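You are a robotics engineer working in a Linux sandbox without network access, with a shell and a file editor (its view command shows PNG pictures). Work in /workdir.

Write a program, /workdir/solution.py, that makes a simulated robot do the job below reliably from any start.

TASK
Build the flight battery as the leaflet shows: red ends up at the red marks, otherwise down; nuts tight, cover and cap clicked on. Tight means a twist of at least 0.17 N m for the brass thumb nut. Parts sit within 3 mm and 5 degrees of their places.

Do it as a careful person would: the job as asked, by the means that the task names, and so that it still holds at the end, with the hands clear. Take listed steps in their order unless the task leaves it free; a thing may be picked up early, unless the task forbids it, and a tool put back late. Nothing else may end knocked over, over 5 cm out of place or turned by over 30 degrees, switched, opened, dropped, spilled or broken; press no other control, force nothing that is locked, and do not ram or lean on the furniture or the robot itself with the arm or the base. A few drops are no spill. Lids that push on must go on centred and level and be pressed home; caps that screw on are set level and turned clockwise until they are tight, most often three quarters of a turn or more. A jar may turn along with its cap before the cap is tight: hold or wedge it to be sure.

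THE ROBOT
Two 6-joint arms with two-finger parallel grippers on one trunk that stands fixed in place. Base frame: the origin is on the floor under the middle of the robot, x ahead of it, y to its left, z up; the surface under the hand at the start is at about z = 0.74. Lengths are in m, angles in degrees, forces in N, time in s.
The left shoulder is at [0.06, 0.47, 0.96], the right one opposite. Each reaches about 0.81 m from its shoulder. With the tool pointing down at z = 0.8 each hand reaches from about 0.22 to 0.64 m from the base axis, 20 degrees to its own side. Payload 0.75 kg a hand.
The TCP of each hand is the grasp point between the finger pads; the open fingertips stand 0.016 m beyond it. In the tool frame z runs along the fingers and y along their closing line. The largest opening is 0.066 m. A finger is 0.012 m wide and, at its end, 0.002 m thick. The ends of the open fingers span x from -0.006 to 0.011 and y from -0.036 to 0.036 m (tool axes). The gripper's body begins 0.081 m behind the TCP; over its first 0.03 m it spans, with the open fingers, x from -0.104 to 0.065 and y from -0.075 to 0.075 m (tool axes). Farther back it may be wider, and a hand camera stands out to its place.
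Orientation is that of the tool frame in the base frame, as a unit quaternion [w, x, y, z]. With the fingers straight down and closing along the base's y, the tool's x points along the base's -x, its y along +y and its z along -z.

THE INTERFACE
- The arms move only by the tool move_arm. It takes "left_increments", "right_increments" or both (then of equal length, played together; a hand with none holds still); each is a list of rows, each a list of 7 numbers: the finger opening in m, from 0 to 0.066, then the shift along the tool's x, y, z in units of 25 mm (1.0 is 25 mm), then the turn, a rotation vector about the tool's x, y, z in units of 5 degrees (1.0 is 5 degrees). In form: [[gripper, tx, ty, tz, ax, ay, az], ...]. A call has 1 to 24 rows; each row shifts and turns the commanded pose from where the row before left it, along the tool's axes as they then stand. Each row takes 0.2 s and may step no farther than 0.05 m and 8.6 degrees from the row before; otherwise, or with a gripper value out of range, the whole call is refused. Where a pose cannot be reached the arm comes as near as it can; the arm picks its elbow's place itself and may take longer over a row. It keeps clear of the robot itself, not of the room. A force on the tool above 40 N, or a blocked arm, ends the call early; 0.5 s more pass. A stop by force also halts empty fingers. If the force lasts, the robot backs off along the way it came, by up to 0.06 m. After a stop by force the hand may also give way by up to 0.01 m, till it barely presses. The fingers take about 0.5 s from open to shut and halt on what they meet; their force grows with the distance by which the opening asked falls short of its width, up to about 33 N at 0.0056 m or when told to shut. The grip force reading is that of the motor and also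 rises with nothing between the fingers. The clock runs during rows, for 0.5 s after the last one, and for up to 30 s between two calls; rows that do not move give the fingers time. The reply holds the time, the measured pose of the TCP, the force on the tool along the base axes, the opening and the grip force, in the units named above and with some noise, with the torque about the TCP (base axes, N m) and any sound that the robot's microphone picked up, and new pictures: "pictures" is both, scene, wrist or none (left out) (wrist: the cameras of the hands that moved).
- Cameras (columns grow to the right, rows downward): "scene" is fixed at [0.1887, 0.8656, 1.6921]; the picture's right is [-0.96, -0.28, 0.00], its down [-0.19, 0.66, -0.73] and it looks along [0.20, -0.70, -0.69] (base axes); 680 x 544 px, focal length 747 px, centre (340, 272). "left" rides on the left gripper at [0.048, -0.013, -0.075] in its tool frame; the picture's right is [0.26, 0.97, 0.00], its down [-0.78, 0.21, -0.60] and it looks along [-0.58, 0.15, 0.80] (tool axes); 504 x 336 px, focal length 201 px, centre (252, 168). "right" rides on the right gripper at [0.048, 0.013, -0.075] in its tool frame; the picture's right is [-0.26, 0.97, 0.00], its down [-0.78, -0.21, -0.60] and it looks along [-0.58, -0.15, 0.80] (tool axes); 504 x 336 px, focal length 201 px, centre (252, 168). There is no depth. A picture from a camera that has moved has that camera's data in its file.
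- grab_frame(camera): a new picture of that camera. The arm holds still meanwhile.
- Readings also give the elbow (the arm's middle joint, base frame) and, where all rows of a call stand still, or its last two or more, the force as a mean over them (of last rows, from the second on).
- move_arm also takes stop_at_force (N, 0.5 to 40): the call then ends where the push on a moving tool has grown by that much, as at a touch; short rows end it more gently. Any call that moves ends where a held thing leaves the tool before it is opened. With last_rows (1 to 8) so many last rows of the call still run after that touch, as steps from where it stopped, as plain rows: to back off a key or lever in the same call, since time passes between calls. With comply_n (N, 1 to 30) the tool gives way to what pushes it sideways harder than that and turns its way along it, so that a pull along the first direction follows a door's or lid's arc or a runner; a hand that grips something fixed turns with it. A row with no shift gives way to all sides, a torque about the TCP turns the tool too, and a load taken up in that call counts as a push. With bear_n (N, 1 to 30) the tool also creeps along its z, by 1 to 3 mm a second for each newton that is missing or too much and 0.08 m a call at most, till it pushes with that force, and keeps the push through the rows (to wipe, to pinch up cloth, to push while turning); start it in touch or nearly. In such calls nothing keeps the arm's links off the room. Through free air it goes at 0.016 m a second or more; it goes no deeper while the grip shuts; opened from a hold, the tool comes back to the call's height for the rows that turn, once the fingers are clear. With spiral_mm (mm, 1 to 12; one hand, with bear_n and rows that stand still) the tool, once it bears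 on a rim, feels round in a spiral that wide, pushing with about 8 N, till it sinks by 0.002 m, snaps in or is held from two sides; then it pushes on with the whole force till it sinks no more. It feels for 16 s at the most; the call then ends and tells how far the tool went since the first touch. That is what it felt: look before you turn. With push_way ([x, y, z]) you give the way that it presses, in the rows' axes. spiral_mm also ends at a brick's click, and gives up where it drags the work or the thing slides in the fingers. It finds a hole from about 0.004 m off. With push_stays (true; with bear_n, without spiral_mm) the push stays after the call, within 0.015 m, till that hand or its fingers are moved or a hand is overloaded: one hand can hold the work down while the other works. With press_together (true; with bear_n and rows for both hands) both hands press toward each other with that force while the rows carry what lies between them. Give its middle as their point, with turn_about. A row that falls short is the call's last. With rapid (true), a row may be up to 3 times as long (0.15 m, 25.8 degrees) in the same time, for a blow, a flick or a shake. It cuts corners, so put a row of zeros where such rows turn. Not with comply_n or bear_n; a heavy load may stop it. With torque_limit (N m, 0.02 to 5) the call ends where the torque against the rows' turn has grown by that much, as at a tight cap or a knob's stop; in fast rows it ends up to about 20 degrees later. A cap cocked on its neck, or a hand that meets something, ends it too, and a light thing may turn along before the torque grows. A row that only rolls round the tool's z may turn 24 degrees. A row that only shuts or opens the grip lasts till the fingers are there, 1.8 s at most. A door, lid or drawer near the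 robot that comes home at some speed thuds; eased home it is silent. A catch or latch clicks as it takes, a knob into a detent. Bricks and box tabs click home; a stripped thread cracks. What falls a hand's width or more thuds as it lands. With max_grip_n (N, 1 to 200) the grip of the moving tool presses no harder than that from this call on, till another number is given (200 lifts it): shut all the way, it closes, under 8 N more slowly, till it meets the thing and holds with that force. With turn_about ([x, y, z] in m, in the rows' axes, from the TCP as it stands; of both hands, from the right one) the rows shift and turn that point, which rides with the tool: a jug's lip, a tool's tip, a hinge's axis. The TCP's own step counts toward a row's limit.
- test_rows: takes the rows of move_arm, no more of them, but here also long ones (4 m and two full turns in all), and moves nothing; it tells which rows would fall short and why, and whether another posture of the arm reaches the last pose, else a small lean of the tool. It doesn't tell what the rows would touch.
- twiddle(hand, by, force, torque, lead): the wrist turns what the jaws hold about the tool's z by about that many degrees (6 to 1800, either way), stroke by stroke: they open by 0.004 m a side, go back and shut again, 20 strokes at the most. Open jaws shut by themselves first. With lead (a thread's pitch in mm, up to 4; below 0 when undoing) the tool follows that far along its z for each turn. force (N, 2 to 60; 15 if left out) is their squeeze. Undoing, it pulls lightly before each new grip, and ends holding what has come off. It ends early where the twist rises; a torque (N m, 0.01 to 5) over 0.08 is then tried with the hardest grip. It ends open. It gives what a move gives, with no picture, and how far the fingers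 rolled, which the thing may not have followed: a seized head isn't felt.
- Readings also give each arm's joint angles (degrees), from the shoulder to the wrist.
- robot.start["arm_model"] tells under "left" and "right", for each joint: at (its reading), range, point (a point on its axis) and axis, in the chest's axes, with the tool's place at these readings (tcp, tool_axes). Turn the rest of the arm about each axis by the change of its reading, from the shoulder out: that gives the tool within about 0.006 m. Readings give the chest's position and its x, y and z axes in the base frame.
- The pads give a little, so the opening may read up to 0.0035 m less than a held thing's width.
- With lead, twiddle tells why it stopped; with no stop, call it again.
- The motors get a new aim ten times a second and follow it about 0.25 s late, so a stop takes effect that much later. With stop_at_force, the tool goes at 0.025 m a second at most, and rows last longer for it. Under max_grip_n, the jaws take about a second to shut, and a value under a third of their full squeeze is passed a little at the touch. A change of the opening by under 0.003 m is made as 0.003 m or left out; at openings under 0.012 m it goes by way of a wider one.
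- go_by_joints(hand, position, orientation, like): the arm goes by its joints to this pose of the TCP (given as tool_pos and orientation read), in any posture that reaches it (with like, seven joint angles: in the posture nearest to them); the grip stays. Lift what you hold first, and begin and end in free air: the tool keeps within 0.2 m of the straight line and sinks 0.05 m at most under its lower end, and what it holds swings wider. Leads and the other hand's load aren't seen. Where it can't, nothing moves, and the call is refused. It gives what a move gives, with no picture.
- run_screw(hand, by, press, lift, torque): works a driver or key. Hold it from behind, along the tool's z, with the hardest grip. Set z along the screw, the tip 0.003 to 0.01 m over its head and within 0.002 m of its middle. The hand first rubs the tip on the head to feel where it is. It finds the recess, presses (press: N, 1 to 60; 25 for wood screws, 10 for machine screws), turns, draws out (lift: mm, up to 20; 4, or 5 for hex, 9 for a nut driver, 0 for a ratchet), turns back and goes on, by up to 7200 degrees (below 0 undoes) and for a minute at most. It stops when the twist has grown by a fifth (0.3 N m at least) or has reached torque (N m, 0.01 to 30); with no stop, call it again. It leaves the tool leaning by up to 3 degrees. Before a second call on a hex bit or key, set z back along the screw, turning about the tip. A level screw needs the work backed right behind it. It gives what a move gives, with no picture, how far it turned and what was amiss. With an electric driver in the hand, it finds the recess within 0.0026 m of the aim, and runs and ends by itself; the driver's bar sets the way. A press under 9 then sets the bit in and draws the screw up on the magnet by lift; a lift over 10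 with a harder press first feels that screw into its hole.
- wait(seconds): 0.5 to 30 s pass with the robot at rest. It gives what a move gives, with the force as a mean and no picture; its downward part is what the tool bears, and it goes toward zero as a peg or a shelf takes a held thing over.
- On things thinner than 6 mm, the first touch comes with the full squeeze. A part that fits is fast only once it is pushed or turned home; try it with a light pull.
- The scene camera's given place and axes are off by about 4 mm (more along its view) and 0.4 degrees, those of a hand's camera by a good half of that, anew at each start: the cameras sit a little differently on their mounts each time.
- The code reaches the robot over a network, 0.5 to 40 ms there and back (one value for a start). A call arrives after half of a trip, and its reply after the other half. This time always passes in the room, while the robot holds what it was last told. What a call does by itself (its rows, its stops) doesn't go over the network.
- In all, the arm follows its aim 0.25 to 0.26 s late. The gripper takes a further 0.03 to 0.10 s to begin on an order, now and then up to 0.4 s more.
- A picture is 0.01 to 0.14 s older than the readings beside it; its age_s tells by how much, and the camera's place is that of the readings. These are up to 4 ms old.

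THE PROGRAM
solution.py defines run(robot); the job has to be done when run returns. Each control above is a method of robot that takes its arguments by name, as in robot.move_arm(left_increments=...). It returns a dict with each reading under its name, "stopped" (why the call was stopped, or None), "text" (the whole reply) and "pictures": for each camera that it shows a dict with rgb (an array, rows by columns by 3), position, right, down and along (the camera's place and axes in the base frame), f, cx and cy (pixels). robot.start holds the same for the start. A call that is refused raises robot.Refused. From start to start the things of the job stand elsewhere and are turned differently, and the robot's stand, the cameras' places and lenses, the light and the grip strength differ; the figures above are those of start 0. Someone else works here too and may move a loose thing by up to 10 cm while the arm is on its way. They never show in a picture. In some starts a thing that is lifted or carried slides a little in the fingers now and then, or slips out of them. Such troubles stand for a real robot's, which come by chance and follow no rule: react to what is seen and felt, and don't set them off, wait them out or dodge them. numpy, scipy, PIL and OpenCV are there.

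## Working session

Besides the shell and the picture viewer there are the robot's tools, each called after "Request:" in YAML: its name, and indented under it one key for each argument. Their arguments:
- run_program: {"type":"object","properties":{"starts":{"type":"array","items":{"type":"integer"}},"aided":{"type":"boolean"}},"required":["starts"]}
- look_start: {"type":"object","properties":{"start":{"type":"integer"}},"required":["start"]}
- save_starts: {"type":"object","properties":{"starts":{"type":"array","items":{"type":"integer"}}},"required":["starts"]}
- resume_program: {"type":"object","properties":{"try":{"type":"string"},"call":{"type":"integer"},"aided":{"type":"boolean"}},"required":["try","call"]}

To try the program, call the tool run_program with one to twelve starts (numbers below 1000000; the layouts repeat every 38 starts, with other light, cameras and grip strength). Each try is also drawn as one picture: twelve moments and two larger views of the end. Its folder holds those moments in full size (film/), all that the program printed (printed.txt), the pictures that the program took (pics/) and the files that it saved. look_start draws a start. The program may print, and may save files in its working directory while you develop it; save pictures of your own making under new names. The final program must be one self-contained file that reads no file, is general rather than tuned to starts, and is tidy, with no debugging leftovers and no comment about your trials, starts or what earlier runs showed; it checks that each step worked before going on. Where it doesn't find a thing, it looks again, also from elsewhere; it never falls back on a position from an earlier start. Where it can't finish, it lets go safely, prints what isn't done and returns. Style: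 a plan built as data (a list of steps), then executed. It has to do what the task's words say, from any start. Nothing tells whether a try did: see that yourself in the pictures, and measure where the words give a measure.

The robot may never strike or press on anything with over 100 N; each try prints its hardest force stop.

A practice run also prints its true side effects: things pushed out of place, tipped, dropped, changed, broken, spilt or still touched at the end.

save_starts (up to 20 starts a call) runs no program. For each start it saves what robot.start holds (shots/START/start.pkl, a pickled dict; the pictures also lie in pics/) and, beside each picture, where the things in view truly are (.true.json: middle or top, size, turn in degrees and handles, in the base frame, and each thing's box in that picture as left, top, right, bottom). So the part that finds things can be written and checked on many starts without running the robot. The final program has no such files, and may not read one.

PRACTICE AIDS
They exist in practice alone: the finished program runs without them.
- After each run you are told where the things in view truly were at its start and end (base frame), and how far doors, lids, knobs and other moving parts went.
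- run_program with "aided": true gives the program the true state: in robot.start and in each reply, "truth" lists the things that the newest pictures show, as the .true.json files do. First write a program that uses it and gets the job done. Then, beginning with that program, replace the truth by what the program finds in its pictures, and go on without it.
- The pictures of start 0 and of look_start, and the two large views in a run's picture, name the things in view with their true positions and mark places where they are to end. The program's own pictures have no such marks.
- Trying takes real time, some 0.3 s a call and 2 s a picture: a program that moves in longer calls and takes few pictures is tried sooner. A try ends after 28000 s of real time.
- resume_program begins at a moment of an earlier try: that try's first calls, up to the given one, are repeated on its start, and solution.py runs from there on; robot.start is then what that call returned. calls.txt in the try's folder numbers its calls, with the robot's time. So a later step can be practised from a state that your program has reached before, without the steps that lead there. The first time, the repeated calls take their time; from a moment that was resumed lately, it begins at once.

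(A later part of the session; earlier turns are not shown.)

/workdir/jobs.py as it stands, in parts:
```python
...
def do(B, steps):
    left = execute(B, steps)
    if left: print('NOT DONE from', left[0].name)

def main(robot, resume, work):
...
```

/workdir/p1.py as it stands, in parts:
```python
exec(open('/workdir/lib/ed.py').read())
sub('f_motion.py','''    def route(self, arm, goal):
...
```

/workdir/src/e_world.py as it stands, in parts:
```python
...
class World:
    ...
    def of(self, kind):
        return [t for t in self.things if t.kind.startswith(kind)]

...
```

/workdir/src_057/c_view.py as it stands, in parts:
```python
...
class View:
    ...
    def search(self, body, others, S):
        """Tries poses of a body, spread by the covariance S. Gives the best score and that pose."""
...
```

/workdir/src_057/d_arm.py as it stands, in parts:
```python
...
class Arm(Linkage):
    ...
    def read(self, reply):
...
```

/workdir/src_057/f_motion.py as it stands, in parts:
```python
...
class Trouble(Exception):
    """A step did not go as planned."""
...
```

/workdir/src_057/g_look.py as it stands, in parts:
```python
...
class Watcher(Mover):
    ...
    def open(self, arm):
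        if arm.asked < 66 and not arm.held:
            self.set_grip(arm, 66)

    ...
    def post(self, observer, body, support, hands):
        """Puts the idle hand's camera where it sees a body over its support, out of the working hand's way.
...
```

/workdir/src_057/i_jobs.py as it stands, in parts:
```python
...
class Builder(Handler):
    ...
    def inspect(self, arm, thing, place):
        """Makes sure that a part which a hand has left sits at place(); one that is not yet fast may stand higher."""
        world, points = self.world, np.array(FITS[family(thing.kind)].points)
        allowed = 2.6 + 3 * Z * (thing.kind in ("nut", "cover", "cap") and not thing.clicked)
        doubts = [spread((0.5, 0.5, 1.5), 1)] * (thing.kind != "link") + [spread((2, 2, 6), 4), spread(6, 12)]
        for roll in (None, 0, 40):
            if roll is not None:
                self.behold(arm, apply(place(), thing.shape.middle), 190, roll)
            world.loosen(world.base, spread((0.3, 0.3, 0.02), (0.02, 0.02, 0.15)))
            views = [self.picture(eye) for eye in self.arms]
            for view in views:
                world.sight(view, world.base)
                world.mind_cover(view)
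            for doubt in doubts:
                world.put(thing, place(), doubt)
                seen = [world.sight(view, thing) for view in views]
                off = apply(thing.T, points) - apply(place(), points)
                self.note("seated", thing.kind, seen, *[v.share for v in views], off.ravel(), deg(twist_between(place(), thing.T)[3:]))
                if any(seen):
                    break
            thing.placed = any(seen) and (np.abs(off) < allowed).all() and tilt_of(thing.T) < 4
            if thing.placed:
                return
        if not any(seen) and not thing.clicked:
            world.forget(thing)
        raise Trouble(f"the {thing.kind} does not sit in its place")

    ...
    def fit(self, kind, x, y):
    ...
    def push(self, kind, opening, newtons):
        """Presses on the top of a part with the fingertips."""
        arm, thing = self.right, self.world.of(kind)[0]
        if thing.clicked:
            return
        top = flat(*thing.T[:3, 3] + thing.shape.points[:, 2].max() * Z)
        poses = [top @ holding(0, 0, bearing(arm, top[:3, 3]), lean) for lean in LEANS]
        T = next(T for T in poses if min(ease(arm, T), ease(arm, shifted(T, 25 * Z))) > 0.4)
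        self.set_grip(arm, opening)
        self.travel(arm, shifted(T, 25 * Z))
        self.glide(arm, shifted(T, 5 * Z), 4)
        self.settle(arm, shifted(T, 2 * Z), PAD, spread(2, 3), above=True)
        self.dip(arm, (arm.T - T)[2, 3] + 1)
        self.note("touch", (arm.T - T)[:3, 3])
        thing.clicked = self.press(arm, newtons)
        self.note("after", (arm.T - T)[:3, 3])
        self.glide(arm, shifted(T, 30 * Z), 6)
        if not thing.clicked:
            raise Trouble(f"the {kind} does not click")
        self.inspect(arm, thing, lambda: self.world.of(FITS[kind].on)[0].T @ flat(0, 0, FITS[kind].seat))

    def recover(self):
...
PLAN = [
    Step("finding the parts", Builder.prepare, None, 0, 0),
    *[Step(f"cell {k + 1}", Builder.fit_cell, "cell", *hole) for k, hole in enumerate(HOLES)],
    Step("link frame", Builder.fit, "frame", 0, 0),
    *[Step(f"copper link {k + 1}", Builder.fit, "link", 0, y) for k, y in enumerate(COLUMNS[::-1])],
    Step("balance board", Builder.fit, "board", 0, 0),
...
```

View /workdir/runs/058_start96/film.png

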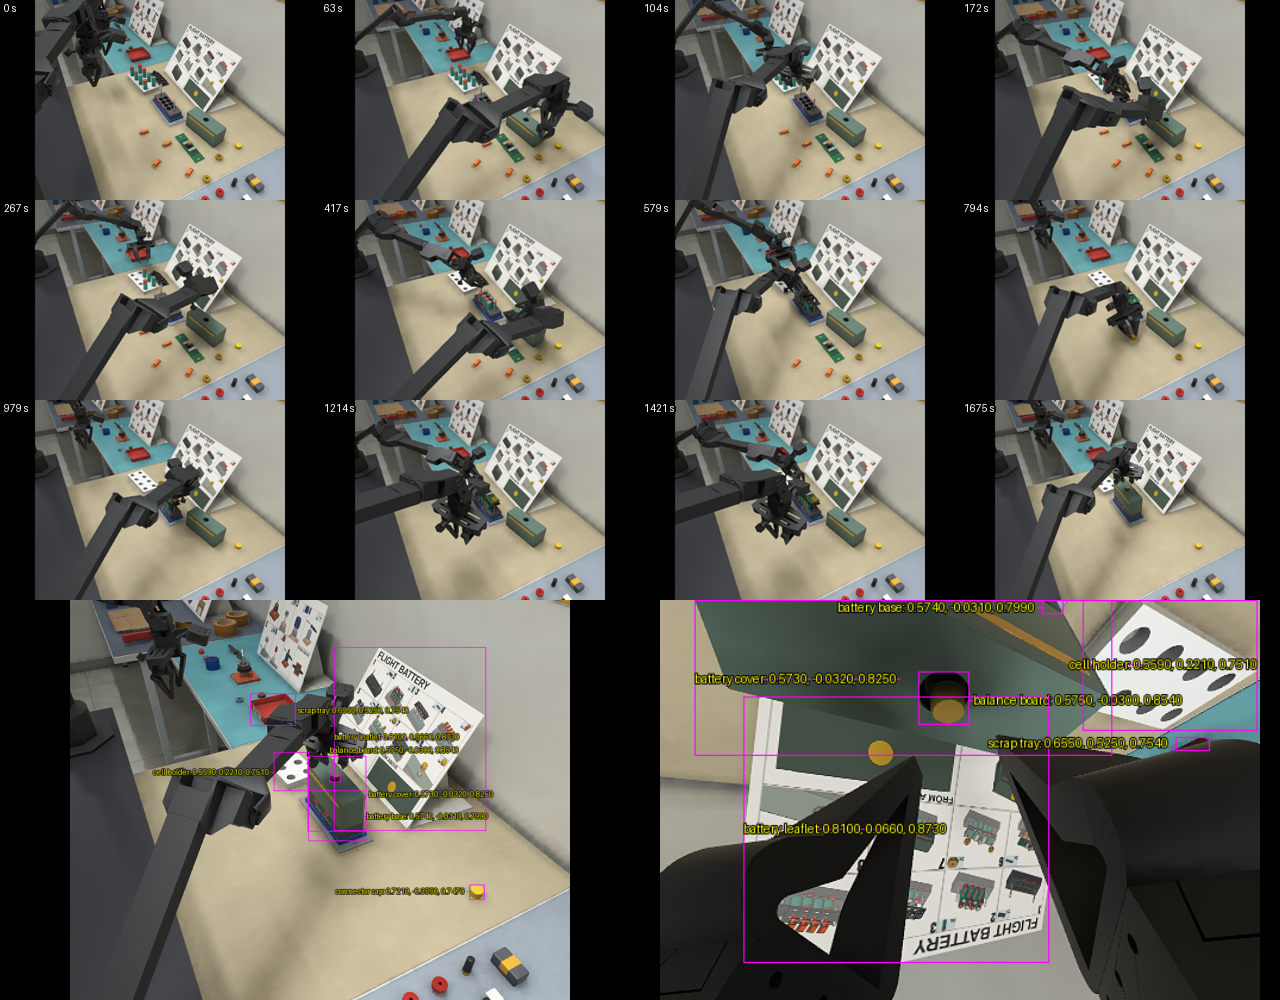

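```bash
cd /workdir && for f in runs/0[3-5]*/notes.txt; do grep -H "seated cover" $f | head -1 | cut -c6-170; done | awk 'NR>0' | tail -60; grep -n grab_frame runs/058_start96/calls.txt | awk '$1+0>=925' | head -8; sed -n 928,940p runs/058_start96/calls.txt | cut -c1-140
```

```text
042_start5/notes.txt:886 seated cover [True, True] 0.93 0.80 [[-0.18  0.2   1.83]
042_start7/notes.txt:900 seated cover [True, True] 0.97 0.63 [[-0.25  0.35  1.87]
042_start8/notes.txt:923 seated cover [True, True] 0.94 0.68 [[-0.26  0.07  1.57]
044_start20/notes.txt:869 seated cover [True, True] 0.94 0.75 [-0.33  0.13  1.53 -0.67  0.13  1.7   0.01  0.13  1.35] [0.16 0.9  0.31]
044_start21/notes.txt:862 seated cover [True, True] 0.94 0.88 [-0.01  0.1   1.69 -0.48  0.11  1.87  0.45  0.1   1.52] [0.16 0.48 0.42]
044_start22/notes.txt:912 seated cover [True, True] 0.96 0.79 [-0.48 -0.06  1.92 -0.85 -0.06  1.98 -0.1  -0.06  1.85] [0.05 0.53 0.34]
044_start24/notes.txt:884 seated cover [True, True] 0.94 0.82 [ 0.26 -0.11  1.4  -0.08 -0.11  1.39  0.6  -0.11  1.4 ] [0.   0.98 0.31]
044_start25/notes.txt:911 seated cover [True, True] 0.96 0.74 [-0.43  0.33  1.41 -0.36  0.33  1.56 -0.51  0.33  1.27] [ 0.13  0.76 -0.07]
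044_start26/notes.txt:853 seated cover [True, True] 0.96 0.72 [-0.13  0.17  1.27  0.08  0.17  1.3  -0.35  0.18  1.25] [ 0.03  0.46 -0.2 ]
044_start27/notes.txt:947 seated cover [True, True] 0.98 0.74 [-0.36  0.29  1.82 -0.63  0.29  2.02 -0.09  0.29  1.62] [0.18 0.37 0.25]
044_start38/notes.txt:934 seated cover [True, True] 0.92 0.73 [-0.17 -0.18  1.49 -0.39 -0.19  1.48  0.06 -0.18  1.51] [-0.02  0.69  0.2 ]
044_start39/notes.txt:848 seated cover [True, True] 0.94 0.71 [ 0.15  0.26  2.1  -0.13  0.26  2.42  0.43  0.26  1.79] [0.29 0.08 0.26]
044_start53/notes.txt:874 seated cover [True, True] 0.92 0.79 [-0.36  0.29  1.57 -0.69  0.29  1.7  -0.02  0.29  1.43] [0.13 0.84 0.3 ]
045_start23/notes.txt:882 seated cover [True, True] 0.94 0.69 [-0.11 -0.48  1.62 -0.07 -0.48  1.47 -0.15 -0.48  1.76] [-0.13  0.09 -0.03]
045_start24/notes.txt:903 seated cover [True, True] 0.94 0.84 [ 0.05 -0.22  1.82 -0.71 -0.22  2.    0.81 -0.23  1.64] [0.17 0.57 0.69]
045_start25/notes.txt:900 seated cover [True, True] 0.94 0.80 [-0.1   0.07  1.51 -0.05  0.07  1.45 -0.16  0.07  1.57] [-0.06  0.18 -0.05]
045_start27/notes.txt:1015 seated cover [True, True] 0.94 0.73 [ 0.2  -0.29  1.63 -0.18 -0.3   1.54  0.58 -0.29  1.73] [-0.08 -0.24  0.35]
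045_start42/notes.txt:911 seated cover [True, True] 0.93 0.64 [ 0.41 -0.41  1.35  0.29 -0.41  1.28  0.54 -0.41  1.42] [-0.06 -0.01  0.11]
045_start45/notes.txt:908 seated cover [True, True] 1.00 0.86 [-0.28 -0.23  1.67 -0.39 -0.23  1.84 -0.16 -0.23  1.5 ] [0.15 0.54 0.1 ]
045_start53/notes.txt:863 seated cover [True, True] 0.94 0.84 [-0.06  0.17  1.67 -0.48  0.17  1.75  0.36  0.17  1.6 ] [0.07 0.48 0.38]
045_start55/notes.txt:960 seated cover [True, True] 0.95 0.76 [ 0.23 -0.42  1.17  0.63 -0.42  0.89 -0.17 -0.42  1.45] [-0.26  0.33 -0.36]
045_start57/notes.txt:980 seated cover [True, True] 0.95 0.72 [ 0.16 -0.32  1.39  0.23 -0.32  1.36  0.09 -0.31  1.41] [-0.02  0.27 -0.06]
045_start65/notes.txt:899 seated cover [True, True] 0.99 0.62 [-0.23  0.33  1.89 -1.13  0.33  2.19  0.67  0.33  1.59] [0.27 0.36 0.82]
047_start49/notes.txt:854 seated cover [True, True] 0.94 0.86 [ 0.32 -0.31  1.58 -0.42 -0.32  1.59  1.06 -0.31  1.58] [0.   0.01 0.67]
047_start53/notes.txt:878 seated cover [True, True] 0.96 0.85 [ 0.15  0.31  1.98 -0.26  0.31  2.16  0.57  0.31  1.81] [0.16 0.07 0.38]
047_start57/notes.txt:909 seated cover [True, False] 0.96 0.55 [-0.68  0.27  1.74 -1.41  0.26  2.13  0.05  0.27  1.34] [0.36 0.54 0.67]
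047_start60/notes.txt:868 seated cover [True, True] 0.97 0.75 [-0.02 -0.03  1.33  0.79 -0.03  1.15 -0.82 -0.03  1.52] [-0.17  0.57 -0.73]
047_start62/notes.txt:891 seated cover [True, True] 0.96 0.77 [-0.45 -0.21  1.75 -0.3  -0.21  1.84 -0.59 -0.21  1.67] [ 0.08  0.51 -0.13]
047_start76/notes.txt:880 seated cover [True, True] 0.97 0.69 [-0.06 -0.05  1.68  0.16 -0.05  1.74 -0.28 -0.05  1.62] [ 0.06  0.18 -0.2 ]
047_start79/notes.txt:877 seated cover [True, True] 0.96 0.95 [-0.08 -0.31  1.51  0.16 -0.31  1.41 -0.32 -0.31  1.62] [-0.09  0.2  -0.22]
047_start80/notes.txt:890 seated cover [True, True] 0.94 0.75 [ 0.43 -0.15  1.6   0.41 -0.15  1.6   0.45 -0.15  1.6 ] [0.   0.36 0.01]
049_start27/notes.txt:891 seated cover [True, True] 0.97 0.70 [-0.12  0.28  1.8  -0.47  0.28  1.97  0.22  0.28  1.63] [0.16 0.07 0.31]
049_start54/notes.txt:908 seated cover [True, True] 0.97 0.70 [ 0.38 -0.1   1.76  0.45 -0.1   1.6   0.3  -0.1   1.91] [-0.14  0.3  -0.07]
049_start77/notes.txt:858 seated cover [True, True] 0.93 0.78 [-0.39 -0.25  1.61 -0.09 -0.25  1.49 -0.69 -0.25  1.73] [-0.11  0.77 -0.27]
049_start81/notes.txt:897 seated cover [True, True] 0.96 0.80 [-0.02  0.06  1.92 -0.22  0.06  2.05  0.18  0.06  1.78] [0.13 0.31 0.18]
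049_start82/notes.txt:844 seated cover [True, True] 0.94 0.83 [0.23 0.09 1.83 0.14 0.1  1.82 0.33 0.09 1.84] [-0.01  0.12  0.09]
049_start83/notes.txt:903 seated cover [True, True] 0.98 0.61 [-0.25  0.56  1.76 -0.75  0.56  2.    0.25  0.56  1.51] [0.22 0.49 0.45]
049_start84/notes.txt:876 seated cover [True, True] 0.95 0.67 [-0.5   0.08  2.17 -0.4   0.08  2.41 -0.6   0.08  1.93] [ 0.22  0.49 -0.09]
049_start85/notes.txt:897 seated cover [True, True] 0.96 0.75 [ 0.32 -0.08  1.92  0.52 -0.08  1.94  0.12 -0.08  1.9 ] [ 0.02 -0.1  -0.18]
049_start86/notes.txt:845 seated cover [True, True] 0.93 0.77 [-0.5   0.01  1.61 -0.81  0.01  1.63 -0.19  0.01  1.59] [0.02 0.36 0.28]
049_start87/notes.txt:911 seated cover [True, True] 0.97 0.89 [-0.23  0.25  1.33 -0.52  0.24  1.42  0.06  0.25  1.24] [0.08 0.9  0.26]
049_start88/notes.txt:895 seated cover [True, True] 0.95 0.82 [ 0.44 -0.07  1.61  0.61 -0.07  1.69  0.28 -0.07  1.54] [ 0.07  0.4  -0.15]
049_start89/notes.txt:856 seated cover [True, True] 0.94 0.70 [ 0.29 -0.01  1.6   0.45 -0.01  1.45  0.14 -0.01  1.75] [-0.14  0.15 -0.14]
050_start100/notes.txt:899 seated cover [True, True] 0.95 0.80 [-0.06  0.07  1.63 -0.38  0.07  1.6   0.26  0.07  1.66] [-0.03  0.26  0.29]
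050_start101/notes.txt:873 seated cover [True, True] 0.94 0.65 [-0.28  0.12  1.85 -0.61  0.12  2.04  0.05  0.12  1.67] [0.16 0.34 0.3 ]
050_start90/notes.txt:835 seated cover [True, True] 0.97 0.75 [0.39 0.09 1.73 0.39 0.09 1.73 0.38 0.09 1.73] [-0.    0.31 -0.  ]
050_start91/notes.txt:871 seated cover [True, True] 0.97 0.62 [-0.08 -0.37  1.68 -0.55 -0.38  1.74  0.4  -0.37  1.63] [0.05 0.48 0.43]
050_start92/notes.txt:840 seated cover [True, True] 0.97 0.69 [-0.3  -0.18  1.8   0.45 -0.18  1.91 -1.05 -0.17  1.7 ] [ 0.1   0.33 -0.68]
050_start93/notes.txt:844 seated cover [True, True] 0.97 0.86 [-0.19  0.1   1.61 -0.57  0.1   1.8   0.2   0.1   1.43] [0.17 0.42 0.35]
050_start94/notes.txt:931 seated cover [True, True] 0.93 0.79 [-0.11 -0.23  1.83 -0.33 -0.23  1.85  0.1  -0.23  1.82] [0.01 0.22 0.19]
050_start95/notes.txt:982 seated cover [True, True] 0.96 0.73 [ 0.36 -0.23  1.44  0.28 -0.23  1.31  0.44 -0.23  1.57] [-0.12  0.39  0.07]
050_start96/notes.txt:933 seated cover [True, False] 0.98 0.53 [-0.18 -0.13  1.67 -0.74 -0.13  2.02  0.38 -0.13  1.33] [0.31 0.68 0.51]
050_start97/notes.txt:938 seated cover [True, True] 0.94 0.82 [ 0.26 -0.1   1.68 -0.17 -0.1   1.68  0.69 -0.11  1.69] [-0.01  0.01  0.39]
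050_start98/notes.txt:858 seated cover [True, True] 0.98 0.71 [0.35 0.25 1.83 0.48 0.25 1.89 0.22 0.25 1.78] [ 0.05  0.26 -0.12]
050_start99/notes.txt:919 seated cover [True, True] 0.95 0.71 [0.4  0.06 1.98 0.62 0.06 2.06 0.17 0.06 1.9 ] [ 0.07 -0.18 -0.2 ]
052_start105/notes.txt:861 seated cover [True, True] 0.94 0.84 [ 0.05  0.03  1.66 -0.71  0.03  1.7   0.81  0.04  1.62] [0.04 0.57 0.69]
052_start29/notes.txt:935 seated cover [True, True] 0.94 0.73 [0.32 0.15 1.85 0.45 0.15 1.93 0.19 0.15 1.77] [ 0.07 -0.01 -0.12]
052_start35/notes.txt:875 seated cover [True, True] 0.94 0.70 [ 0.24 -0.51  1.61 -0.11 -0.51  1.61  0.59 -0.51  1.61] [-0.   -0.26  0.32]
052_start67/notes.txt:920 seated cover [True, True] 0.96 0.85 [-0.13  0.05  1.62 -0.38  0.05  1.71  0.11  0.05  1.52] [0.09 0.22 0.22]
058_start96/notes.txt:935 seated cover [True, True] 0.91 0.61 [-0.66 -0.28  3.12 -1.23 -0.29  3.25 -0.08 -0.28  3.  ] [ 0.11 -0.53  0.52]
934:934 1570.4 s grab_frame
935:935 1570.4 s grab_frame
928 1563.4 s move_arm
929 1564.7 s move_arm
930 1566.0 s move_arm
931 1567.3 s move_arm
932 1568.4 s move_arm
933 1570.4 s move_arm
934 1570.4 s grab_frame
935 1570.4 s grab_frame
936 1572.2 s move_arm
937 1572.9 s go_by_joints
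938 1578.1 s move_arm
939 1582.0 s move_arm
940 1583.8 s move_arm
```

```bash
cd /workdir && ls runs/058_start96/pics | tail -20; ls runs | tail -30
```

```text
973_right.json
973_right.png
974_left.json
974_left.png
976_right.json
976_right.png
977_left.json
977_left.png
979_right.json
979_right.png
980_left.json
980_left.png
982_right.json
982_right.png
983_left.json
983_left.png
997_left.json
997_left.png
998_right.json
998_right.png
053_start228
053_start229
053_start230
054_start2
054_start30
054_start34
054_start36
054_start4
054_start9
055_start2
055_start30
055_start4
055_start9
056_start2
056_start30
056_start4
056_start9
057_start230
057_start231
057_start232
057_start233
057_start234
057_start235
057_start236
057_start237
057_start238
057_start239
057_start240
057_start241
058_start96
```

```bash
cd /workdir && cat lib/ed.py && python3 - <<'E'
exec(open('lib/ed.py').read())
p='src/i_jobs.py'; s=open(p).read()
a='''        allowed = 2.6 + 3 * Z * (thing.kind in ("nut", "cover", "cap") and not thing.clicked)
'''
b='''        allowed = 2.6 + 3 * Z * (thing.kind in ("nut", "cap") and not thing.clicked)
'''
assert a in s; s=s.replace(a,b)
a='''        """Presses on the top of a part with the fingertips."""
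        arm, thing = self.right, self.world.of(kind)[0]
'''
b='''        """Presses on the top of a part with the fingertips. One that is not known to sit right is fitted anew."""
        if not any(thing.placed for thing in self.world.of(kind)):
            self.fit(kind, 0, 0)
        arm, thing = self.right, self.world.of(kind)[0]
'''
assert a in s; s=s.replace(a,b)
a='''        if not thing.clicked:
            raise Trouble(f"the {kind} does not click")
'''
b='''        if not thing.clicked:
            thing.placed = False
            raise Trouble(f"the {kind} does not click")
'''
assert a in s; s=s.replace(a,b)
open(p,'w').write(s)
E
cat > jam1.py <<'E'
def work(B):
    do(B, PLAN[[s.name for s in PLAN].index('clicking the cover on'):])
def run(robot): main(robot, ('058_start96', 935), work)
E
./build.sh jam1.py && grep -n "placed" src/*.py | cut -c1-170; cat src/e_world.py | sed -n 1,216p
```

```text
def sub(f,a,b,n=1):
    f='/workdir/src/'+f if not f.startswith('/') else f
    s=open(f).read(); assert a in s,(f,a); open(f,'w').write(s.replace(a,b,n))
def between(f,a,b,new):
    """Replace from the start of a up to (not including) b; b=None: to the end."""
    f='/workdir/src/'+f if not f.startswith('/') else f
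    s=open(f).read(); i=s.index(a); j=len(s) if b is None else s.index(b,i+1)
    open(f,'w').write(s[:i]+new+s[j:])
src/e_world.py:10:        self.placed = self.clicked = False
src/g_look.py:49:                if bare > 0.85 and thing.kind in LOOSE and not thing.placed and view.likeness(thing, others) < 0.4:
src/h_hand.py:326:        loose = [t for t in self.world.things if t.kind in LOOSE and not t.placed and t is not thing]
src/i_jobs.py:41:            if not part.placed and (part.shape is FALLEN[kind].shape or tilt_of(part.T) > 20):
src/i_jobs.py:43:        loose = sorted((t for t in self.world.of(kind) if not t.placed), key=lambda t: norm(t.T[:3, 3] - arm.shoulder))
src/i_jobs.py:109:            thing.placed = any(seen) and (np.abs(off) < allowed).all() and tilt_of(thing.T) < 4
src/i_jobs.py:110:            if thing.placed:
src/i_jobs.py:127:            if not thing.placed and norm((thing.T - place())[:3, 3]) < 3:
src/i_jobs.py:148:        if not any(thing.placed for thing in self.world.of(kind)):
src/i_jobs.py:166:            thing.placed = False


# ------------------------------------------------------- what is known so far

class Thing:
    """A part: its pose in the base frame or, while it is held, in the axes of that hand."""

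    def __init__(self, kind, T):
        self.kind, self.shape, self.rest, self.hand, self.taken = kind, SHAPES[kind], T, None, None
        self.placed = self.clicked = False

    @property
    def T(self):
        return self.rest if self.hand is None else self.hand.T @ self.rest

    def become(self, kind):
        self.kind, self.shape = kind, SHAPES[kind]

    def correct(self, twist):
        self.rest = nudged(self.rest, twist)

    def motion(self, size):
        """How its pose depends on the unknowns, as a twist about the origin."""
        M = np.zeros((6, size)) if self.hand is None else self.hand.motion(size)
        M[:, self.rows] = twist_at(self.T[:3, 3], np.eye(3) if self.hand is None else self.hand.T[:3, :3])
        return M


class World:
    """The things and the arms' errors, kept in one Kalman filter that the pictures feed."""
    PICTURE_DOUBT = np.diag(spread(0.12, 0.08) ** 2)

    def __init__(self, arms):
        self.arms, self.things, self.members, self.last_seen = arms, [], [], {}
        self.P, self.leaflet, self.dropped = np.zeros((0, 0)), [], set()
        for arm in arms:
            self.enrol(arm, arm.DOUBT)

    def enrol(self, member, doubt):
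        member.rows = slice(len(self.P), len(self.P) + len(doubt))
        self.P = np.pad(self.P, (0, len(doubt)))
        self.P[member.rows, member.rows] = np.diag(doubt ** 2)
        self.members.append(member)

    def add(self, kind, T, doubt):
        thing = Thing(kind, T)
        self.enrol(thing, doubt)
        self.things.append(thing)
        return thing

    def forget(self, thing):
        """Drops a thing that is no longer where it was; its last place tells where to look for it."""
        self.last_seen[family(thing.kind)] = np.r_[thing.T[:2, 3], TABLE]
        self.things.remove(thing)
        if thing.taken is not None:
            self.dropped.add(thing.kind)
        if thing.hand:
            thing.hand.held = None

    def loosen(self, thing, doubt, point=None):
        """Adds doubt to a thing's pose; the turn is about a point in the frame that it rests in."""
        B = twist_at(np.zeros(3) if point is None else point - thing.rest[:3, 3])
        self.P[thing.rows, thing.rows] += B @ np.diag(doubt ** 2) @ B.T

    def put(self, thing, T, doubt, hand=None, point=None):
        """Starts a thing's pose afresh, at rest or in a hand."""
        thing.rest, thing.hand = T, hand
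        self.P[thing.rows, :] = self.P[:, thing.rows] = 0
        self.loosen(thing, doubt, point)

    def drift(self, arm, distance):
        """The part of an arm's error that depends on its posture fades and renews as it moves."""
        keep = np.exp(-distance / 150.0)
        rows = slice(arm.rows.stop - 6, arm.rows.stop)
        self.P[rows, :] *= keep
        self.P[:, rows] *= keep
        self.P[rows, rows] += np.diag(arm.DOUBT[-6:] ** 2 * (1 - keep ** 2))
        arm.correct(np.r_[np.zeros(12), (keep - 1) * arm.error[12:]])

    def of(self, kind):
        return [t for t in self.things if t.kind.startswith(kind)]

    @property
    def base(self):
        return self.of("base")[0]

    @property
    def middle(self):
        """The y of the table's middle, where the base stands."""
        return self.base.T[1, 3] if self.things else 0.0

    def headroom(self, body):
        """Room under a body, down to the table or, beyond its sides, to the things on the next tables."""
        _, y, z = apply(body.T, body.shape.points).T
        return (z - np.where(np.abs(y - self.middle) > TABLE_SIDE + 36, TABLE + 46, TABLE - 4)).min()

    def bodies(self, *without):
        return [b for b in self.things + self.arms + self.leaflet if b not in without]

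    def view(self, arm, picture):
        view = View(picture)
        view.arm, view.T = arm, arm.camera
        arm.gain = view.balance(self.bodies(), arm.gain)
        return view

    def relative(self, view, body):
        """How the pose of a body, as the camera has it, depends on the unknowns; and its covariance."""
        size = len(self.P)
        A = twist_at(-body.T[:3, 3]) @ (body.motion(size) - view.arm.camera_motion(size))
        return A, A @ self.P @ A.T + self.PICTURE_DOUBT

    def match(self, view, body, S, start=None):
        """Fits a body to a picture. Gives the share of its edges that show, the doubt that is left, and that fit."""
        others = self.bodies(body)
        starts = [view.search(body, others, S)[1], body.T] if start is None else [start]
        probes = [Body(body.kind, body.shape, T) for T in starts]
        return max(((*view.refine(probe, others, body.T, S), probe) for probe in probes), key=lambda fit: fit[0] or 0)

    def mind_cover(self, view):
        """Forgets the loose cover, which the hands have to pass, if a picture shows that it has been moved."""
        for cover in self.of("cover"):
            near = 60 < norm(cover.T[:2, 3] - self.base.T[:2, 3]) and norm(cover.T[:3, 3] - view.eye) < 430
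            if near and not cover.hand and view.bare(cover, self.bodies(cover)) > 0.55:
                if (self.match(view, cover, self.relative(view, cover)[1])[0] or 1) < 0.48:
                    print("COVER FORGOTTEN", len(LOG))  # dev
                    self.forget(cover)

    def sight(self, view, body, least=0.6, start=None):
        """Fits a body to a picture; if enough of its edges show, all estimates learn from that.

        Gives True then, False if the body is not where it should be, None if it is out of sight.
        """
        view.T = view.arm.camera
        A, S = self.relative(view, body)
        share, after, probe = self.match(view, body, S, start)
        view.share = share  # dev
        if share is None:
            return None
        twist, seen = twist_between(body.T, probe.T), inverse(view.T) @ probe.T
        view.surprise = twist @ np.linalg.solve(S, twist)  # dev
        if share < least or twist @ np.linalg.solve(S, twist) > 45:
            return False
        gain = np.linalg.solve(S, A @ self.P).T
        for _ in range(2):
            left = twist_between(body.T, view.arm.camera @ seen) - self.PICTURE_DOUBT @ np.linalg.solve(S, twist)
            for member in self.members:
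                member.correct(gain[member.rows] @ left)
        self.P -= gain @ (S - after) @ gain.T
        self.P = (self.P + self.P.T) / 2
        view.T = view.arm.camera
        return True

    def trial(self, view, kind, shape, place, stance):
        """Fits a part that rests near a place in this stance. Gives the share of its edges that show, and the body."""
        look, others = LOOKS[kind], self.bodies()
        yaws = range(0, 360, 15) if kind in FALLEN and 1 < tilt_of(stance) < 179 else look.yaws
        rough = 12.0 if kind == "cell" else max(4.0, 0.14 * shape.radius)
        S = np.diag(spread((rough, rough, 0.3 * rough), (1.2, 1.2, 5 if len(yaws) > 1 else 2)) ** 2)
        guesses = [Body(kind, shape, flat(*place, TABLE, yaw) @ stance) for yaw in yaws]
        if max(view.bare(guess, others) for guess in guesses[::3]) < look.bare - 0.05:
            return 0.0, guesses[0]
        T = max((view.search(guess, others, S) for guess in guesses), key=lambda found: found[0])[1]
        probes = [Body(kind, shape, T @ flat(0, along)) for along in REPEATS.get(kind, [0])]
        shares = [view.refine(probe, others, probe.T, S)[0] or 0 for probe in probes]
        return max(shares), probes[np.argmax(shares)]

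    def spot(self, view, kind, bounds, shape):
        """Bodies of this kind that a picture shows on the table, apart from the known things; each with its stance."""
        look, stances = LOOKS[kind], STANCES.get(kind, [np.eye(4)])
        if kind in FALLEN and kind in self.dropped:
            shape, stances = FALLEN[kind].shape, [tumbled(kind, tilt) for tilt in FALLEN[kind].tilts]
        for place, stance in itertools.product(view.blobs(look, self.bodies(), bounds)[:8], stances):
            others, (share, probe) = self.bodies(), self.trial(view, kind, shape, place, stance)
            view.last = share, view.bare(probe, others), view.likeness(probe, others)  # dev
            if share > 0.62 and view.bare(probe, others) > look.bare and view.likeness(probe, others) > look.likeness:
                if kind not in FALLEN or round_kind(view, probe, others) == kind or tilt_of(stance) > 1 and share > 0.8:
                    yield probe, stance

    def find_leaflet(self, view):
        """The leaflet stands behind the base. It is given a wide berth till a picture shows just where."""
        T = flat(*apply(self.base.T, (235, 0, 0))[:2], TABLE)
        probe, others = Body("leaflet", leaflet_shape(0, 0), T), self.bodies(*self.leaflet)
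        S = np.diag(spread((8, 40, 1), (0.5, 0.5, 2.5)) ** 2)
        probe.T = view.search(probe, others, S)[1]
        share, after = view.refine(probe, others, T, S)
        if (share or 0) > 0.85 and after[1, 1] < 6:
            self.leaflet = [Body("leaflet", leaflet_shape(8, 12), probe.T)]
        self.leaflet = self.leaflet or [Body("leaflet", leaflet_shape(60, 18), T)]

    def adopt(self, view, probe, stance):
        """Makes a spotted body a known thing. Gives that thing, or None if the picture does not bear it out."""
        foot = probe.T @ inverse(stance)
        T = flat(*foot[:2, 3], TABLE, yaw_of(foot)) @ stance
        thing = self.add(probe.kind, T, spread((30, 30, 0.5 if probe.kind == "base" else 0.2), (0.1, 0.1, 10)))
        thing.shape = probe.shape
        if not self.sight(view, thing, start=probe.T):
            self.things.remove(thing)
            return None
        return thing


def family(kind):
    return kind.split(",")[0]


def round_kind(view, body, others):
    """Tells a nut, with its dark bore, from the cap; None if the picture is too coarse for that."""
    seen, _, points = view.surface(Body("cap", SHAPES["cap"], body.T), others)
    off, top = norm(points[:, :2], axis=1), points[:, 2] > 13.9
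    middle, ring = seen[top & (off < 3)].sum(1), seen[top & (off > 6.5) & (off < 10)].sum(1)
    across = view.f * 6.6 * (view.eye[2] - body.T[2, 3]) / norm(view.eye - body.T[:3, 3]) ** 2
    if len(middle) < 3 or len(ring) < 20 or across < 3:
        return None
    depth = middle.min() / np.median(ring)
    view.depth = depth, across  # dev
    return "nut" if depth < 0.8 else "cap" if depth > 0.88 else None
```

Request:
resume_program:
  try: "058_start96"
  call: 935
  aided: true

```text
start 96: the program ran to its end; ended at 1720 s after 98 calls; force stops 0; side effects: none; picture: runs/059_start96/film.png
truly, at the start (base frame, m): round cell middle [0.527, 0.294, 0.781], turned 95.0 degrees; round cell middle [0.577, 0.298, 0.781], turned 95.0 degrees; round cell middle [0.531, 0.244, 0.781], turned 95.0 degrees; round cell middle [0.581, 0.249, 0.781], turned 95.0 degrees; round cell middle [0.536, 0.194, 0.781], turned 95.0 degrees; round cell middle [0.586, 0.199, 0.781], turned 95.0 degrees; round cell middle [0.541, 0.144, 0.781], turned 95.0 degrees; round cell middle [0.591, 0.149, 0.781], turned 95.0 degrees; link frame middle [0.659, 0.22, 0.748], turned -89.0 degrees; copper link middle [0.417, -0.116, 0.746], turned -94.0 degrees; copper link middle [0.474, -0.216, 0.746], turned -86.0 degrees; copper link middle [0.396, -0.279, 0.746], turned -65.0 degrees; copper link middle [0.483, -0.365, 0.746], turned -62.0 degrees; balance board middle [0.546, -0.268, 0.756], turned -88.0 degrees; brass thumb nut middle [0.521, -0.416, 0.747], turned -119.0 degrees; brass thumb nut middle [0.617, -0.363, 0.747], turned -94.0 degrees
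truly, at the end (base frame, m): battery cover middle [0.575, -0.031, 0.822], turned -90.0 degrees; connector cap middle [0.576, -0.03, 0.87], turned -65.0 degrees; thumb nut middle [0.47, -0.478, 0.749], turned -90.0 degrees; thumb nut middle [0.528, -0.478, 0.749], turned -90.0 degrees; thumb nut middle [0.47, -0.535, 0.749], turned -90.0 degrees; cell holder middle [0.559, 0.221, 0.751], turned -85.0 degrees; thumb nut middle [0.528, -0.535, 0.749], turned -90.0 degrees; stub aerial middle [0.59, -0.475, 0.761], turned -90.0 degrees; nose camera middle [0.586, -0.535, 0.752], turned -90.0 degrees; motor arm middle [0.47, -0.642, 0.754], turned -90.0 degrees; small battery middle [0.655, -0.505, 0.753], turned -90.0 degrees; scrap tray middle [0.655, 0.525, 0.754], turned -90.0 degrees; battery base middle [0.575, -0.031, 0.799], turned -90.0 degrees
clicking the cover on: the cover does not click
98 7
```

```bash
cd /workdir && cut -c1-200 runs/059_start96/notes.txt | grep -v settle
```

```text
941 touch [ 0.86 -0.21  0.44]
942 press 5.60 [573.66 -30.56 882.66] [-7.5 -5.5  8.6] [ 0.18  0.24  0.15 -0.05  0.09  0.3 ] {'stopped': None} []
943 press 11.20 [573.36 -30.88 882.35] [-3.  -2.2 15.2] [ 0.14  0.47 -0.35  0.1   0.72  0.14] {'stopped': None} []
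944 press 16.80 [573.27 -31.68 882.25] [ 1.7  2.  19.6] [ 0.08  0.35 -0.15  0.14  0.72  0.18] {'stopped': None} []
945 press 22.40 [572.87 -31.89 882.15] [ 7.   7.3 25.5] [ 0.12  0.34 -0.15  0.03  0.88  0.26] {'stopped': None} []
946 press 28.00 [571.88 -32.09 881.96] [ 1.9  2.1 26.9] [ 0.15  0.21  0.09  0.09  0.94 -0.33] {'stopped': None} []
947 after [-1.12 -1.84  0.22]
948 TROUBLE clicking the cover on the cover does not click
948 choose cover 1.01
948 hold 1.01 [  0.  -20.   65.2] 53.00
951 seen 0.84 [574.53 -29.01 784.58]
954 dipped [ -3.22  -1.12 -13.34]
956 at grip 0.56 [-0.6  -0.47 -0.58 -0.    0.   -0.  ]
957 shut 57.20 [-0.02 -1.07 -2.19 -0.   -0.    0.  ]
958 STATE lifted
959 post [484.19   4.55 891.71] [399.13  28.53 910.32] 0.62 0.93
962 watch right base None; 962 watch left base 0.91; 962 cover 1.00 [True, True] 0.59 0.98 [-0.62 -1.43 -0.13] [ 0.81 -0.71 -1.01]
965 watch right base None; 965 watch left base 0.91; 965 cover 0.00 [True, True] 0.60 0.93 [ 0.12 -0.27 -0.01] [0.2  0.09 0.09]
966 feel [ -1.33  -0.24 -11.33] [-0.27  0.48  0.1 ]
968 watch right base None; 968 watch left base 0.90; 968 cover 1.00 [True, True] 0.56 0.98 [ 0.19 -0.07  0.03] [0.06 0.13 0.05]
968 depths 1 [ -1.2   -0.06 -11.39  -1.15  -0.06 -11.71  -1.25  -0.06 -11.07]
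969 lower [ 1.53  0.68 49.01] [-0.08 -0.45 -0.09]
970 lower [ 2.29  1.02 45.52] [ 0.43 -0.28 -0.35]
971 lower [ 2.56  2.1  45.34] [ 0.87 -0.42 -0.39]
973 lower [ 0.32  1.7  25.2 ] [-0.39 -0.61  0.33]
974 lower [ 1.55  1.35 19.18] [ 0.05 -0.52  0.03]
975 lower [ 1.26  1.22 12.17] [ 0.04 -0.53  0.04]
976 lower [0.56 0.48 4.78] [-0.12 -0.4   0.12]
977 lower [0.75 0.85 0.13] [ 0.02 -0.32 -0.02]
977 STATE lowered
981 seated cover [True, True] 0.97 0.63 [-0.4  -0.06  1.64 -0.73 -0.06  1.53 -0.06 -0.06  1.74] [-0.1   0.74  0.31]
987 touch [ 0.73 -0.48 -0.07]
988 press 5.60 [574.07 -30.52 880.58] [-9.5 -7.1  9.4] [ 0.16  0.96 -1.05  0.03  1.21  0.07] {'stopped': None} []
989 press 11.20 [573.38 -31.11 879.99] [ 8.8  7.8 16.7] [ 0.16  0.64 -0.32  0.04  0.8   0.07] {'stopped': None} []
990 HEARD snap None
990 press 16.80 [573.77 -30.81 879.59] [-1.7 -0.2 16.1] [ 0.19  0.87 -0.7  -0.12  0.98  0.16] {'stopped': None, 'heard': 'snap'} ['heard: snap']
991 after [ 1.22 -0.6  -0.86]
994 seated cover [False, True] 0.55 0.87 [-0.11 -0.19  0.62 -0.09 -0.18  0.4  -0.12 -0.19  0.85] [-0.21  0.7  -0.01]
994 STATE clicking the cover on
994 choose cap 1.03
994 hold 1.03 [ 0.    0.   10.72] 35.00
997 seen 0.99 [ 723.3  -352.17  740.02]
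1001 dipped [ -2.23  -0.59 -10.2 ]
1003 at grip 0.70 [-0.08  1.07  0.65 -0.   -0.    0.01]
1004 shut 23.80 [ 1.12 -0.41  1.16 -0.   -0.01  0.01]
1005 STATE lifted
1006 post [556.26  64.49 940.  ] [534.39 151.19 927.56] 0.77 0.89
1010 watch right board 0.69; 1010 watch right cover 0.82; 1010 watch left board 0.70; 1010 watch left cover 0.89; 1010 cap 1.00 [True, True] 0.71 0.96 [-1.5   0.25  0.2 ] [ 0.03 -0.5  -0.03]
1013 watch right board 0.61; 1013 watch right cover 0.86; 1013 watch left board 0.43; 1013 watch left cover 0.90; 1013 cap 0.00 [True, True] 0.82 1.00 [-0.01  0.02  0.1 ] [ 0.42 -0.02 -0.28]
1017 feel [-0.11 -0.28 -1.4 ] [-0.01  0.13 -0.28]
1018 feel [-0.24  0.28 -5.36] [-0.08  0.5  -0.16]
1020 watch right board None; 1020 watch right cover 0.89; 1020 watch left board None; 1020 watch left cover 0.89; 1020 cap 1.00 [True, True] 0.82 0.84 [ 0.1  -0.13  0.08] [-0.07  0.68  0.07]
1020 depths 2 [-0.29  0.06 -5.66]
1020 STATE lowered
1021 press 4.00 [572.5  -31.69 888.64] [6.1 5.  4.5] [ 0.15  0.79  0.51  0.17 -0.28 -0.03] {'stopped': None} []
1022 press 8.00 [571.8  -31.73 887.41] [-3.6 -2.4  5.8] [ 0.12  1.2  -0.3   0.54  0.82 -0.28] {'stopped': None} []
1023 HEARD snap None
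1023 press 12.00 [571.   -31.31 886.62] [ 7.8  7.2 11.8] [ 0.31  1.13 -0.02 -0.04  0.59  0.04] {'stopped': None, 'heard': 'snap'} ['heard: snap']
1028 seated cap [True, True] 0.98 0.97 [ 0.42  0.3  -0.45] [-1.04  0.71  0.  ]
1028 STATE cap
1028 STATE clicking the cap on
1033 STATE clearing the hands
1033 STATE end
```

View /workdir/runs/059_start96/film.png

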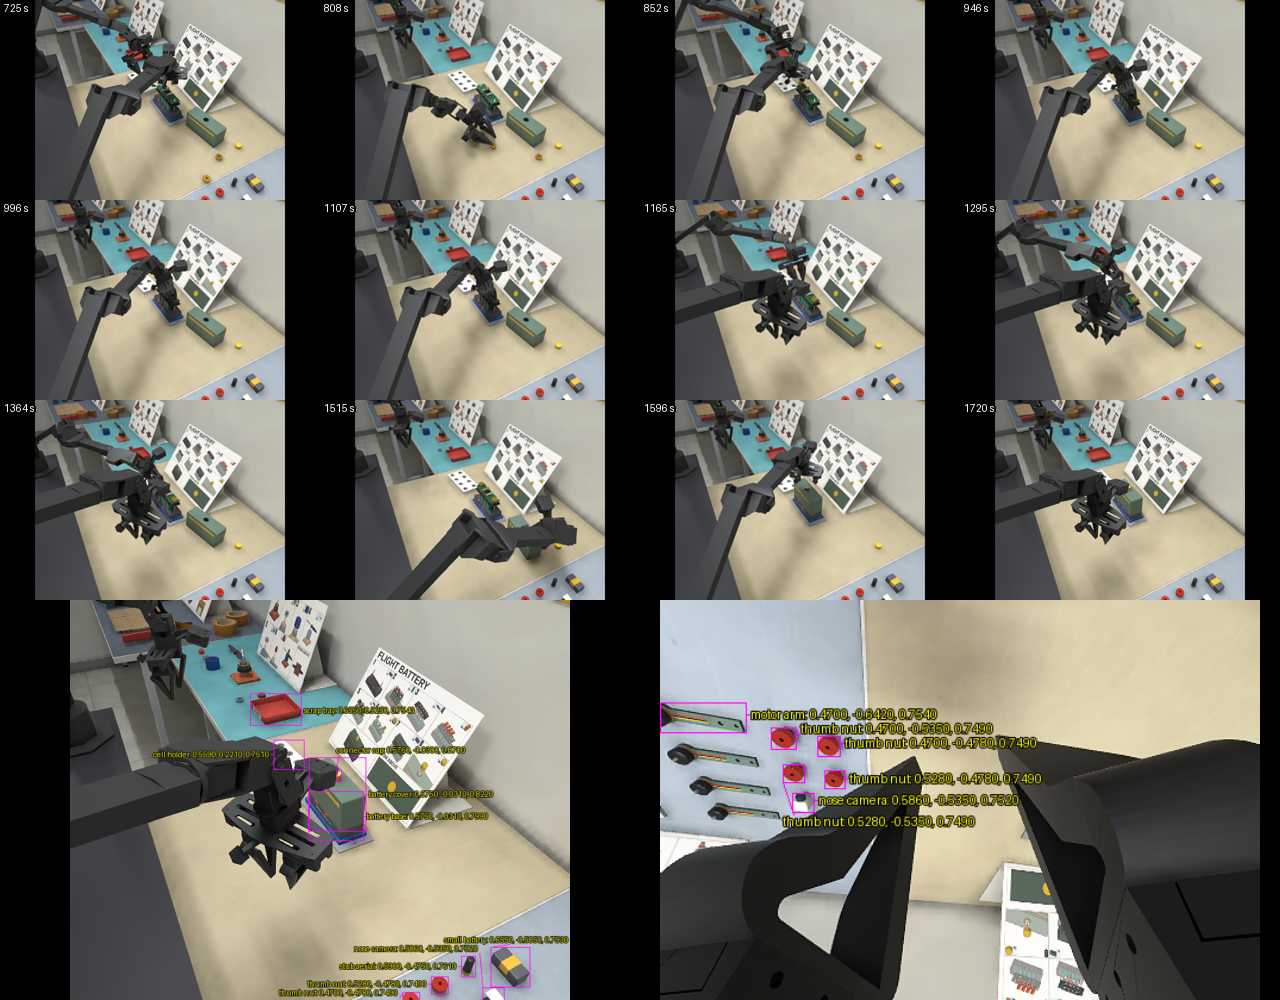

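```bash
cd /workdir && python3 - <<'E'
import glob,re,collections,numpy as np
C=collections.Counter(); post=[]; odd=[]
for f in sorted(glob.glob('runs/0[45]*/notes.txt')):
    L=open(f).read().split('\n')
    for k,l in enumerate(L):
        m=re.search(r'HEARD (\S+.*?) (None|stopped.*)$',l)
        if m and m.group(1)!='None':
            nxt=L[k+1] if k+1<len(L) else ''
            inpress=' press ' in nxt
            C[m.group(1),inpress]+=1
            if not inpress: odd.append((f,l[:100],nxt[:80]))
    s=[l for l in L if 'seated cover' in l]
    if len(s)>1:
        v=re.findall(r'-?\d+\.\d*',s[-1].split(']',1)[1]); post.append(float(v[4]))
print(C); print(np.sort(post))
for o in odd[:40]: print(o)
E
grep -h "TROUBLE" runs/0[45]*/notes.txt | sed 's/^[0-9]* //' | sed 's/cell [0-9]/cell N/; s/link [0-9]/link N/' | sort | uniq -c | sort -rn | head -40
```

```text
Counter({('snap', True): 143, ('thud', False): 47})
[0.18 0.23 0.32 0.37 0.39 0.39 0.4  0.41 0.44 0.47 0.5  0.52 0.54 0.55
 0.56 0.57 0.58 0.58 0.6  0.62 0.62 0.62 0.63 0.64 0.65 0.65 0.65 0.66
 0.66 0.67 0.68 0.69 0.69 0.69 0.69 0.7  0.71 0.71 0.71 0.72 0.74 0.75
 0.76 0.76 0.78 0.78 0.78 0.79 0.81 0.82 0.82 0.82 0.84 0.86 0.87 0.87
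 0.88 0.9  0.9  0.91 0.92 0.92 0.93 0.94 0.95 0.95 0.98 1.01 1.04 1.07
 1.14 1.17 1.25 1.47]
('runs/043_start13/notes.txt', '60 HEARD thud None', '68 seen 0.98 [ 427.4  -123.03  739.95]')
('runs/043_start13/notes.txt', '78 HEARD thud None', '84 seen 0.97 [ 699.43 -406.84  740.02]')
('runs/043_start13/notes.txt', '95 HEARD thud None', '103 seen 0.98 [ 480.99 -329.81  739.93]')
('runs/043_start13/notes.txt', '113 HEARD thud None', '120 seen 0.76 [ 676.16 -308.46  740.  ]')
('runs/043_start13/notes.txt', '164 HEARD thud None', '170 ends 210 206 0')
('runs/043_start13/notes.txt', '180 HEARD thud None', '187 ends 194 0 128')
('runs/043_start13/notes.txt', '201 HEARD thud None', '208 seen 0.97 [596.05 274.43 740.07]')
('runs/043_start13/notes.txt', '219 HEARD thud None', '226 seen 0.73 [ 660.81 -169.96  740.  ]')
('runs/043_start3/notes.txt', '42 HEARD thud None', '49 seen 0.82 [ 413.25 -295.73  740.04]')
('runs/043_start3/notes.txt', '60 HEARD thud None', '68 seen 0.99 [ 478.67 -314.8   739.85]')
('runs/043_start3/notes.txt', '78 HEARD thud None', '84 seen 0.96 [ 705.55 -408.23  739.99]')
('runs/043_start3/notes.txt', '113 HEARD thud None', '120 seen 0.69 [ 531.89 -418.66  739.97]')
('runs/043_start3/notes.txt', '130 HEARD thud None', '138 seen 0.81 [ 562.54 -260.2   740.13]')
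('runs/043_start3/notes.txt', '148 HEARD thud None', '155 ends 203 198 0')
('runs/043_start6/notes.txt', '83 HEARD thud None', '89 seen 0.96 [ 714.14 -329.39  740.07]')
('runs/043_start6/notes.txt', '119 HEARD thud None', '126 seen 0.79 [ 536.14 -378.3   739.99]')
('runs/043_start6/notes.txt', '137 HEARD thud None', '144 seen 0.83 [ 543.36 -248.32  740.  ]')
('runs/043_start6/notes.txt', '155 HEARD thud None', '161 ends 191 185 0')
('runs/043_start6/notes.txt', '188 HEARD thud None', '194 seen 0.95 [ 629.91 -236.51  739.96]')
('runs/043_start6/notes.txt', '204 HEARD thud None', '207 STATE end')
('runs/043_start9/notes.txt', '51 HEARD thud None', '58 seen 0.70 [ 625.11 -402.88  740.08]')
('runs/043_start9/notes.txt', '68 HEARD thud None', '75 seen 0.86 [ 547.65 -403.41  740.01]')
('runs/043_start9/notes.txt', '85 HEARD thud None', '92 seen 0.97 [ 449.64 -172.32  739.87]')
('runs/043_start9/notes.txt', '102 HEARD thud None', '109 seen 0.76 [ 544.87 -346.46  740.01]')
('runs/043_start9/notes.txt', '138 HEARD thud None', '144 ends 180 177 0')
('runs/054_start2/notes.txt', '37 HEARD thud None', '46 seen 0.78 [ 476.11 -382.77  739.99]')
('runs/054_start2/notes.txt', '76 HEARD thud None', '81 STATE fallen')
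('runs/054_start2/notes.txt', '125 HEARD thud None', '134 seen 0.79 [ 545.11 -397.28  739.99]')
('runs/054_start2/notes.txt', '144 HEARD thud None', '153 seen 0.75 [ 551.31 -377.63  740.01]')
('runs/054_start2/notes.txt', '163 HEARD thud None', '168 STATE fallen')
('runs/054_start30/notes.txt', '60 HEARD thud None', '68 seen 0.74 [ 532.18 -419.09  740.04]')
('runs/054_start30/notes.txt', '79 HEARD thud None', '85 STATE fallen')
('runs/054_start30/notes.txt', '108 HEARD thud None', '116 seen 0.74 [ 602.62 -383.45  740.02]')
('runs/054_start30/notes.txt', '127 HEARD thud None', '136 seen 0.81 [ 609.69 -341.94  740.04]')
('runs/054_start30/notes.txt', '147 HEARD thud None', '152 STATE fallen')
('runs/054_start34/notes.txt', '60 HEARD thud None', '68 seen 0.79 [ 598.08 -360.3   739.94]')
('runs/054_start34/notes.txt', '79 HEARD thud None', '88 seen 0.75 [ 596.8  -358.62  739.96]')
('runs/054_start34/notes.txt', '100 HEARD thud None', '108 seen 0.73 [ 604.71 -302.86  740.  ]')
('runs/054_start36/notes.txt', '50 HEARD thud None', '56 STATE fallen')
('runs/054_start36/notes.txt', '80 HEARD thud None', '85 STATE fallen')
     31 TROUBLE cap no grip suits the cap
     26 TROUBLE cell N no cell, red up is found
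     25 TROUBLE finding the parts the cells are not found
     12 TROUBLE cell N the cell, red up does not sit in its place
     10 TROUBLE copper link N no grip suits the link
      7 TROUBLE copper link N the link is not where it was
      7 TROUBLE clicking the cover on the cover does not click
      7 TROUBLE cell N no cell is found
      6 TROUBLE right thumb nut no grip suits the nut
      6 TROUBLE copper link N the link has turned in the fingers
      6 TROUBLE cell N no cell, red down is found
      6 TROUBLE balance board the board does not sit in its place
      5 TROUBLE cover the cover is not where it was
      5 TROUBLE cell N no free way for the left hand
      4 TROUBLE right thumb nut the nut slipped out of the fingers
      4 TROUBLE right thumb nut the fingers do not get round the nut
      4 TROUBLE link frame the frame is not where it was
      4 TROUBLE link frame no frame is found
      4 TROUBLE left thumb nut the fingers do not get round the nut
      4 TROUBLE finding the parts no place to look from
      4 TROUBLE cell N the cell, red down does not sit in its place
      4 TROUBLE cell N no grip suits the cell, red up
      4 TROUBLE cap the cap is not where it was
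      3 TROUBLE link frame the frame slipped out of the fingers
      3 TROUBLE cell N the cell, red up is not where it was
      3 TROUBLE cell N no grip suits the cell, red down
      3 TROUBLE balance board the board is not where it was
      2 TROUBLE right thumb nut the nut is not where it was
      2 TROUBLE right thumb nut no nut is found
      2 TROUBLE link frame the frame does not sit in its place
      2 TROUBLE link frame the fingers missed the frame
      2 TROUBLE left thumb nut the nut is not where it was
      2 TROUBLE cover no free way for the right hand
      2 TROUBLE copper link N the link is not seen in the hand
      2 TROUBLE cell N the cell, red down is not where it was
      1 TROUBLE running the right nut down the fingers missed the nut
      1 TROUBLE right thumb nut the nut does not sit in its place
      1 TROUBLE right thumb nut the cover is not where it was
      1 TROUBLE left thumb nut the nut slipped out of the fingers
      1 TROUBLE cover the cover slipped out of the fingers
```

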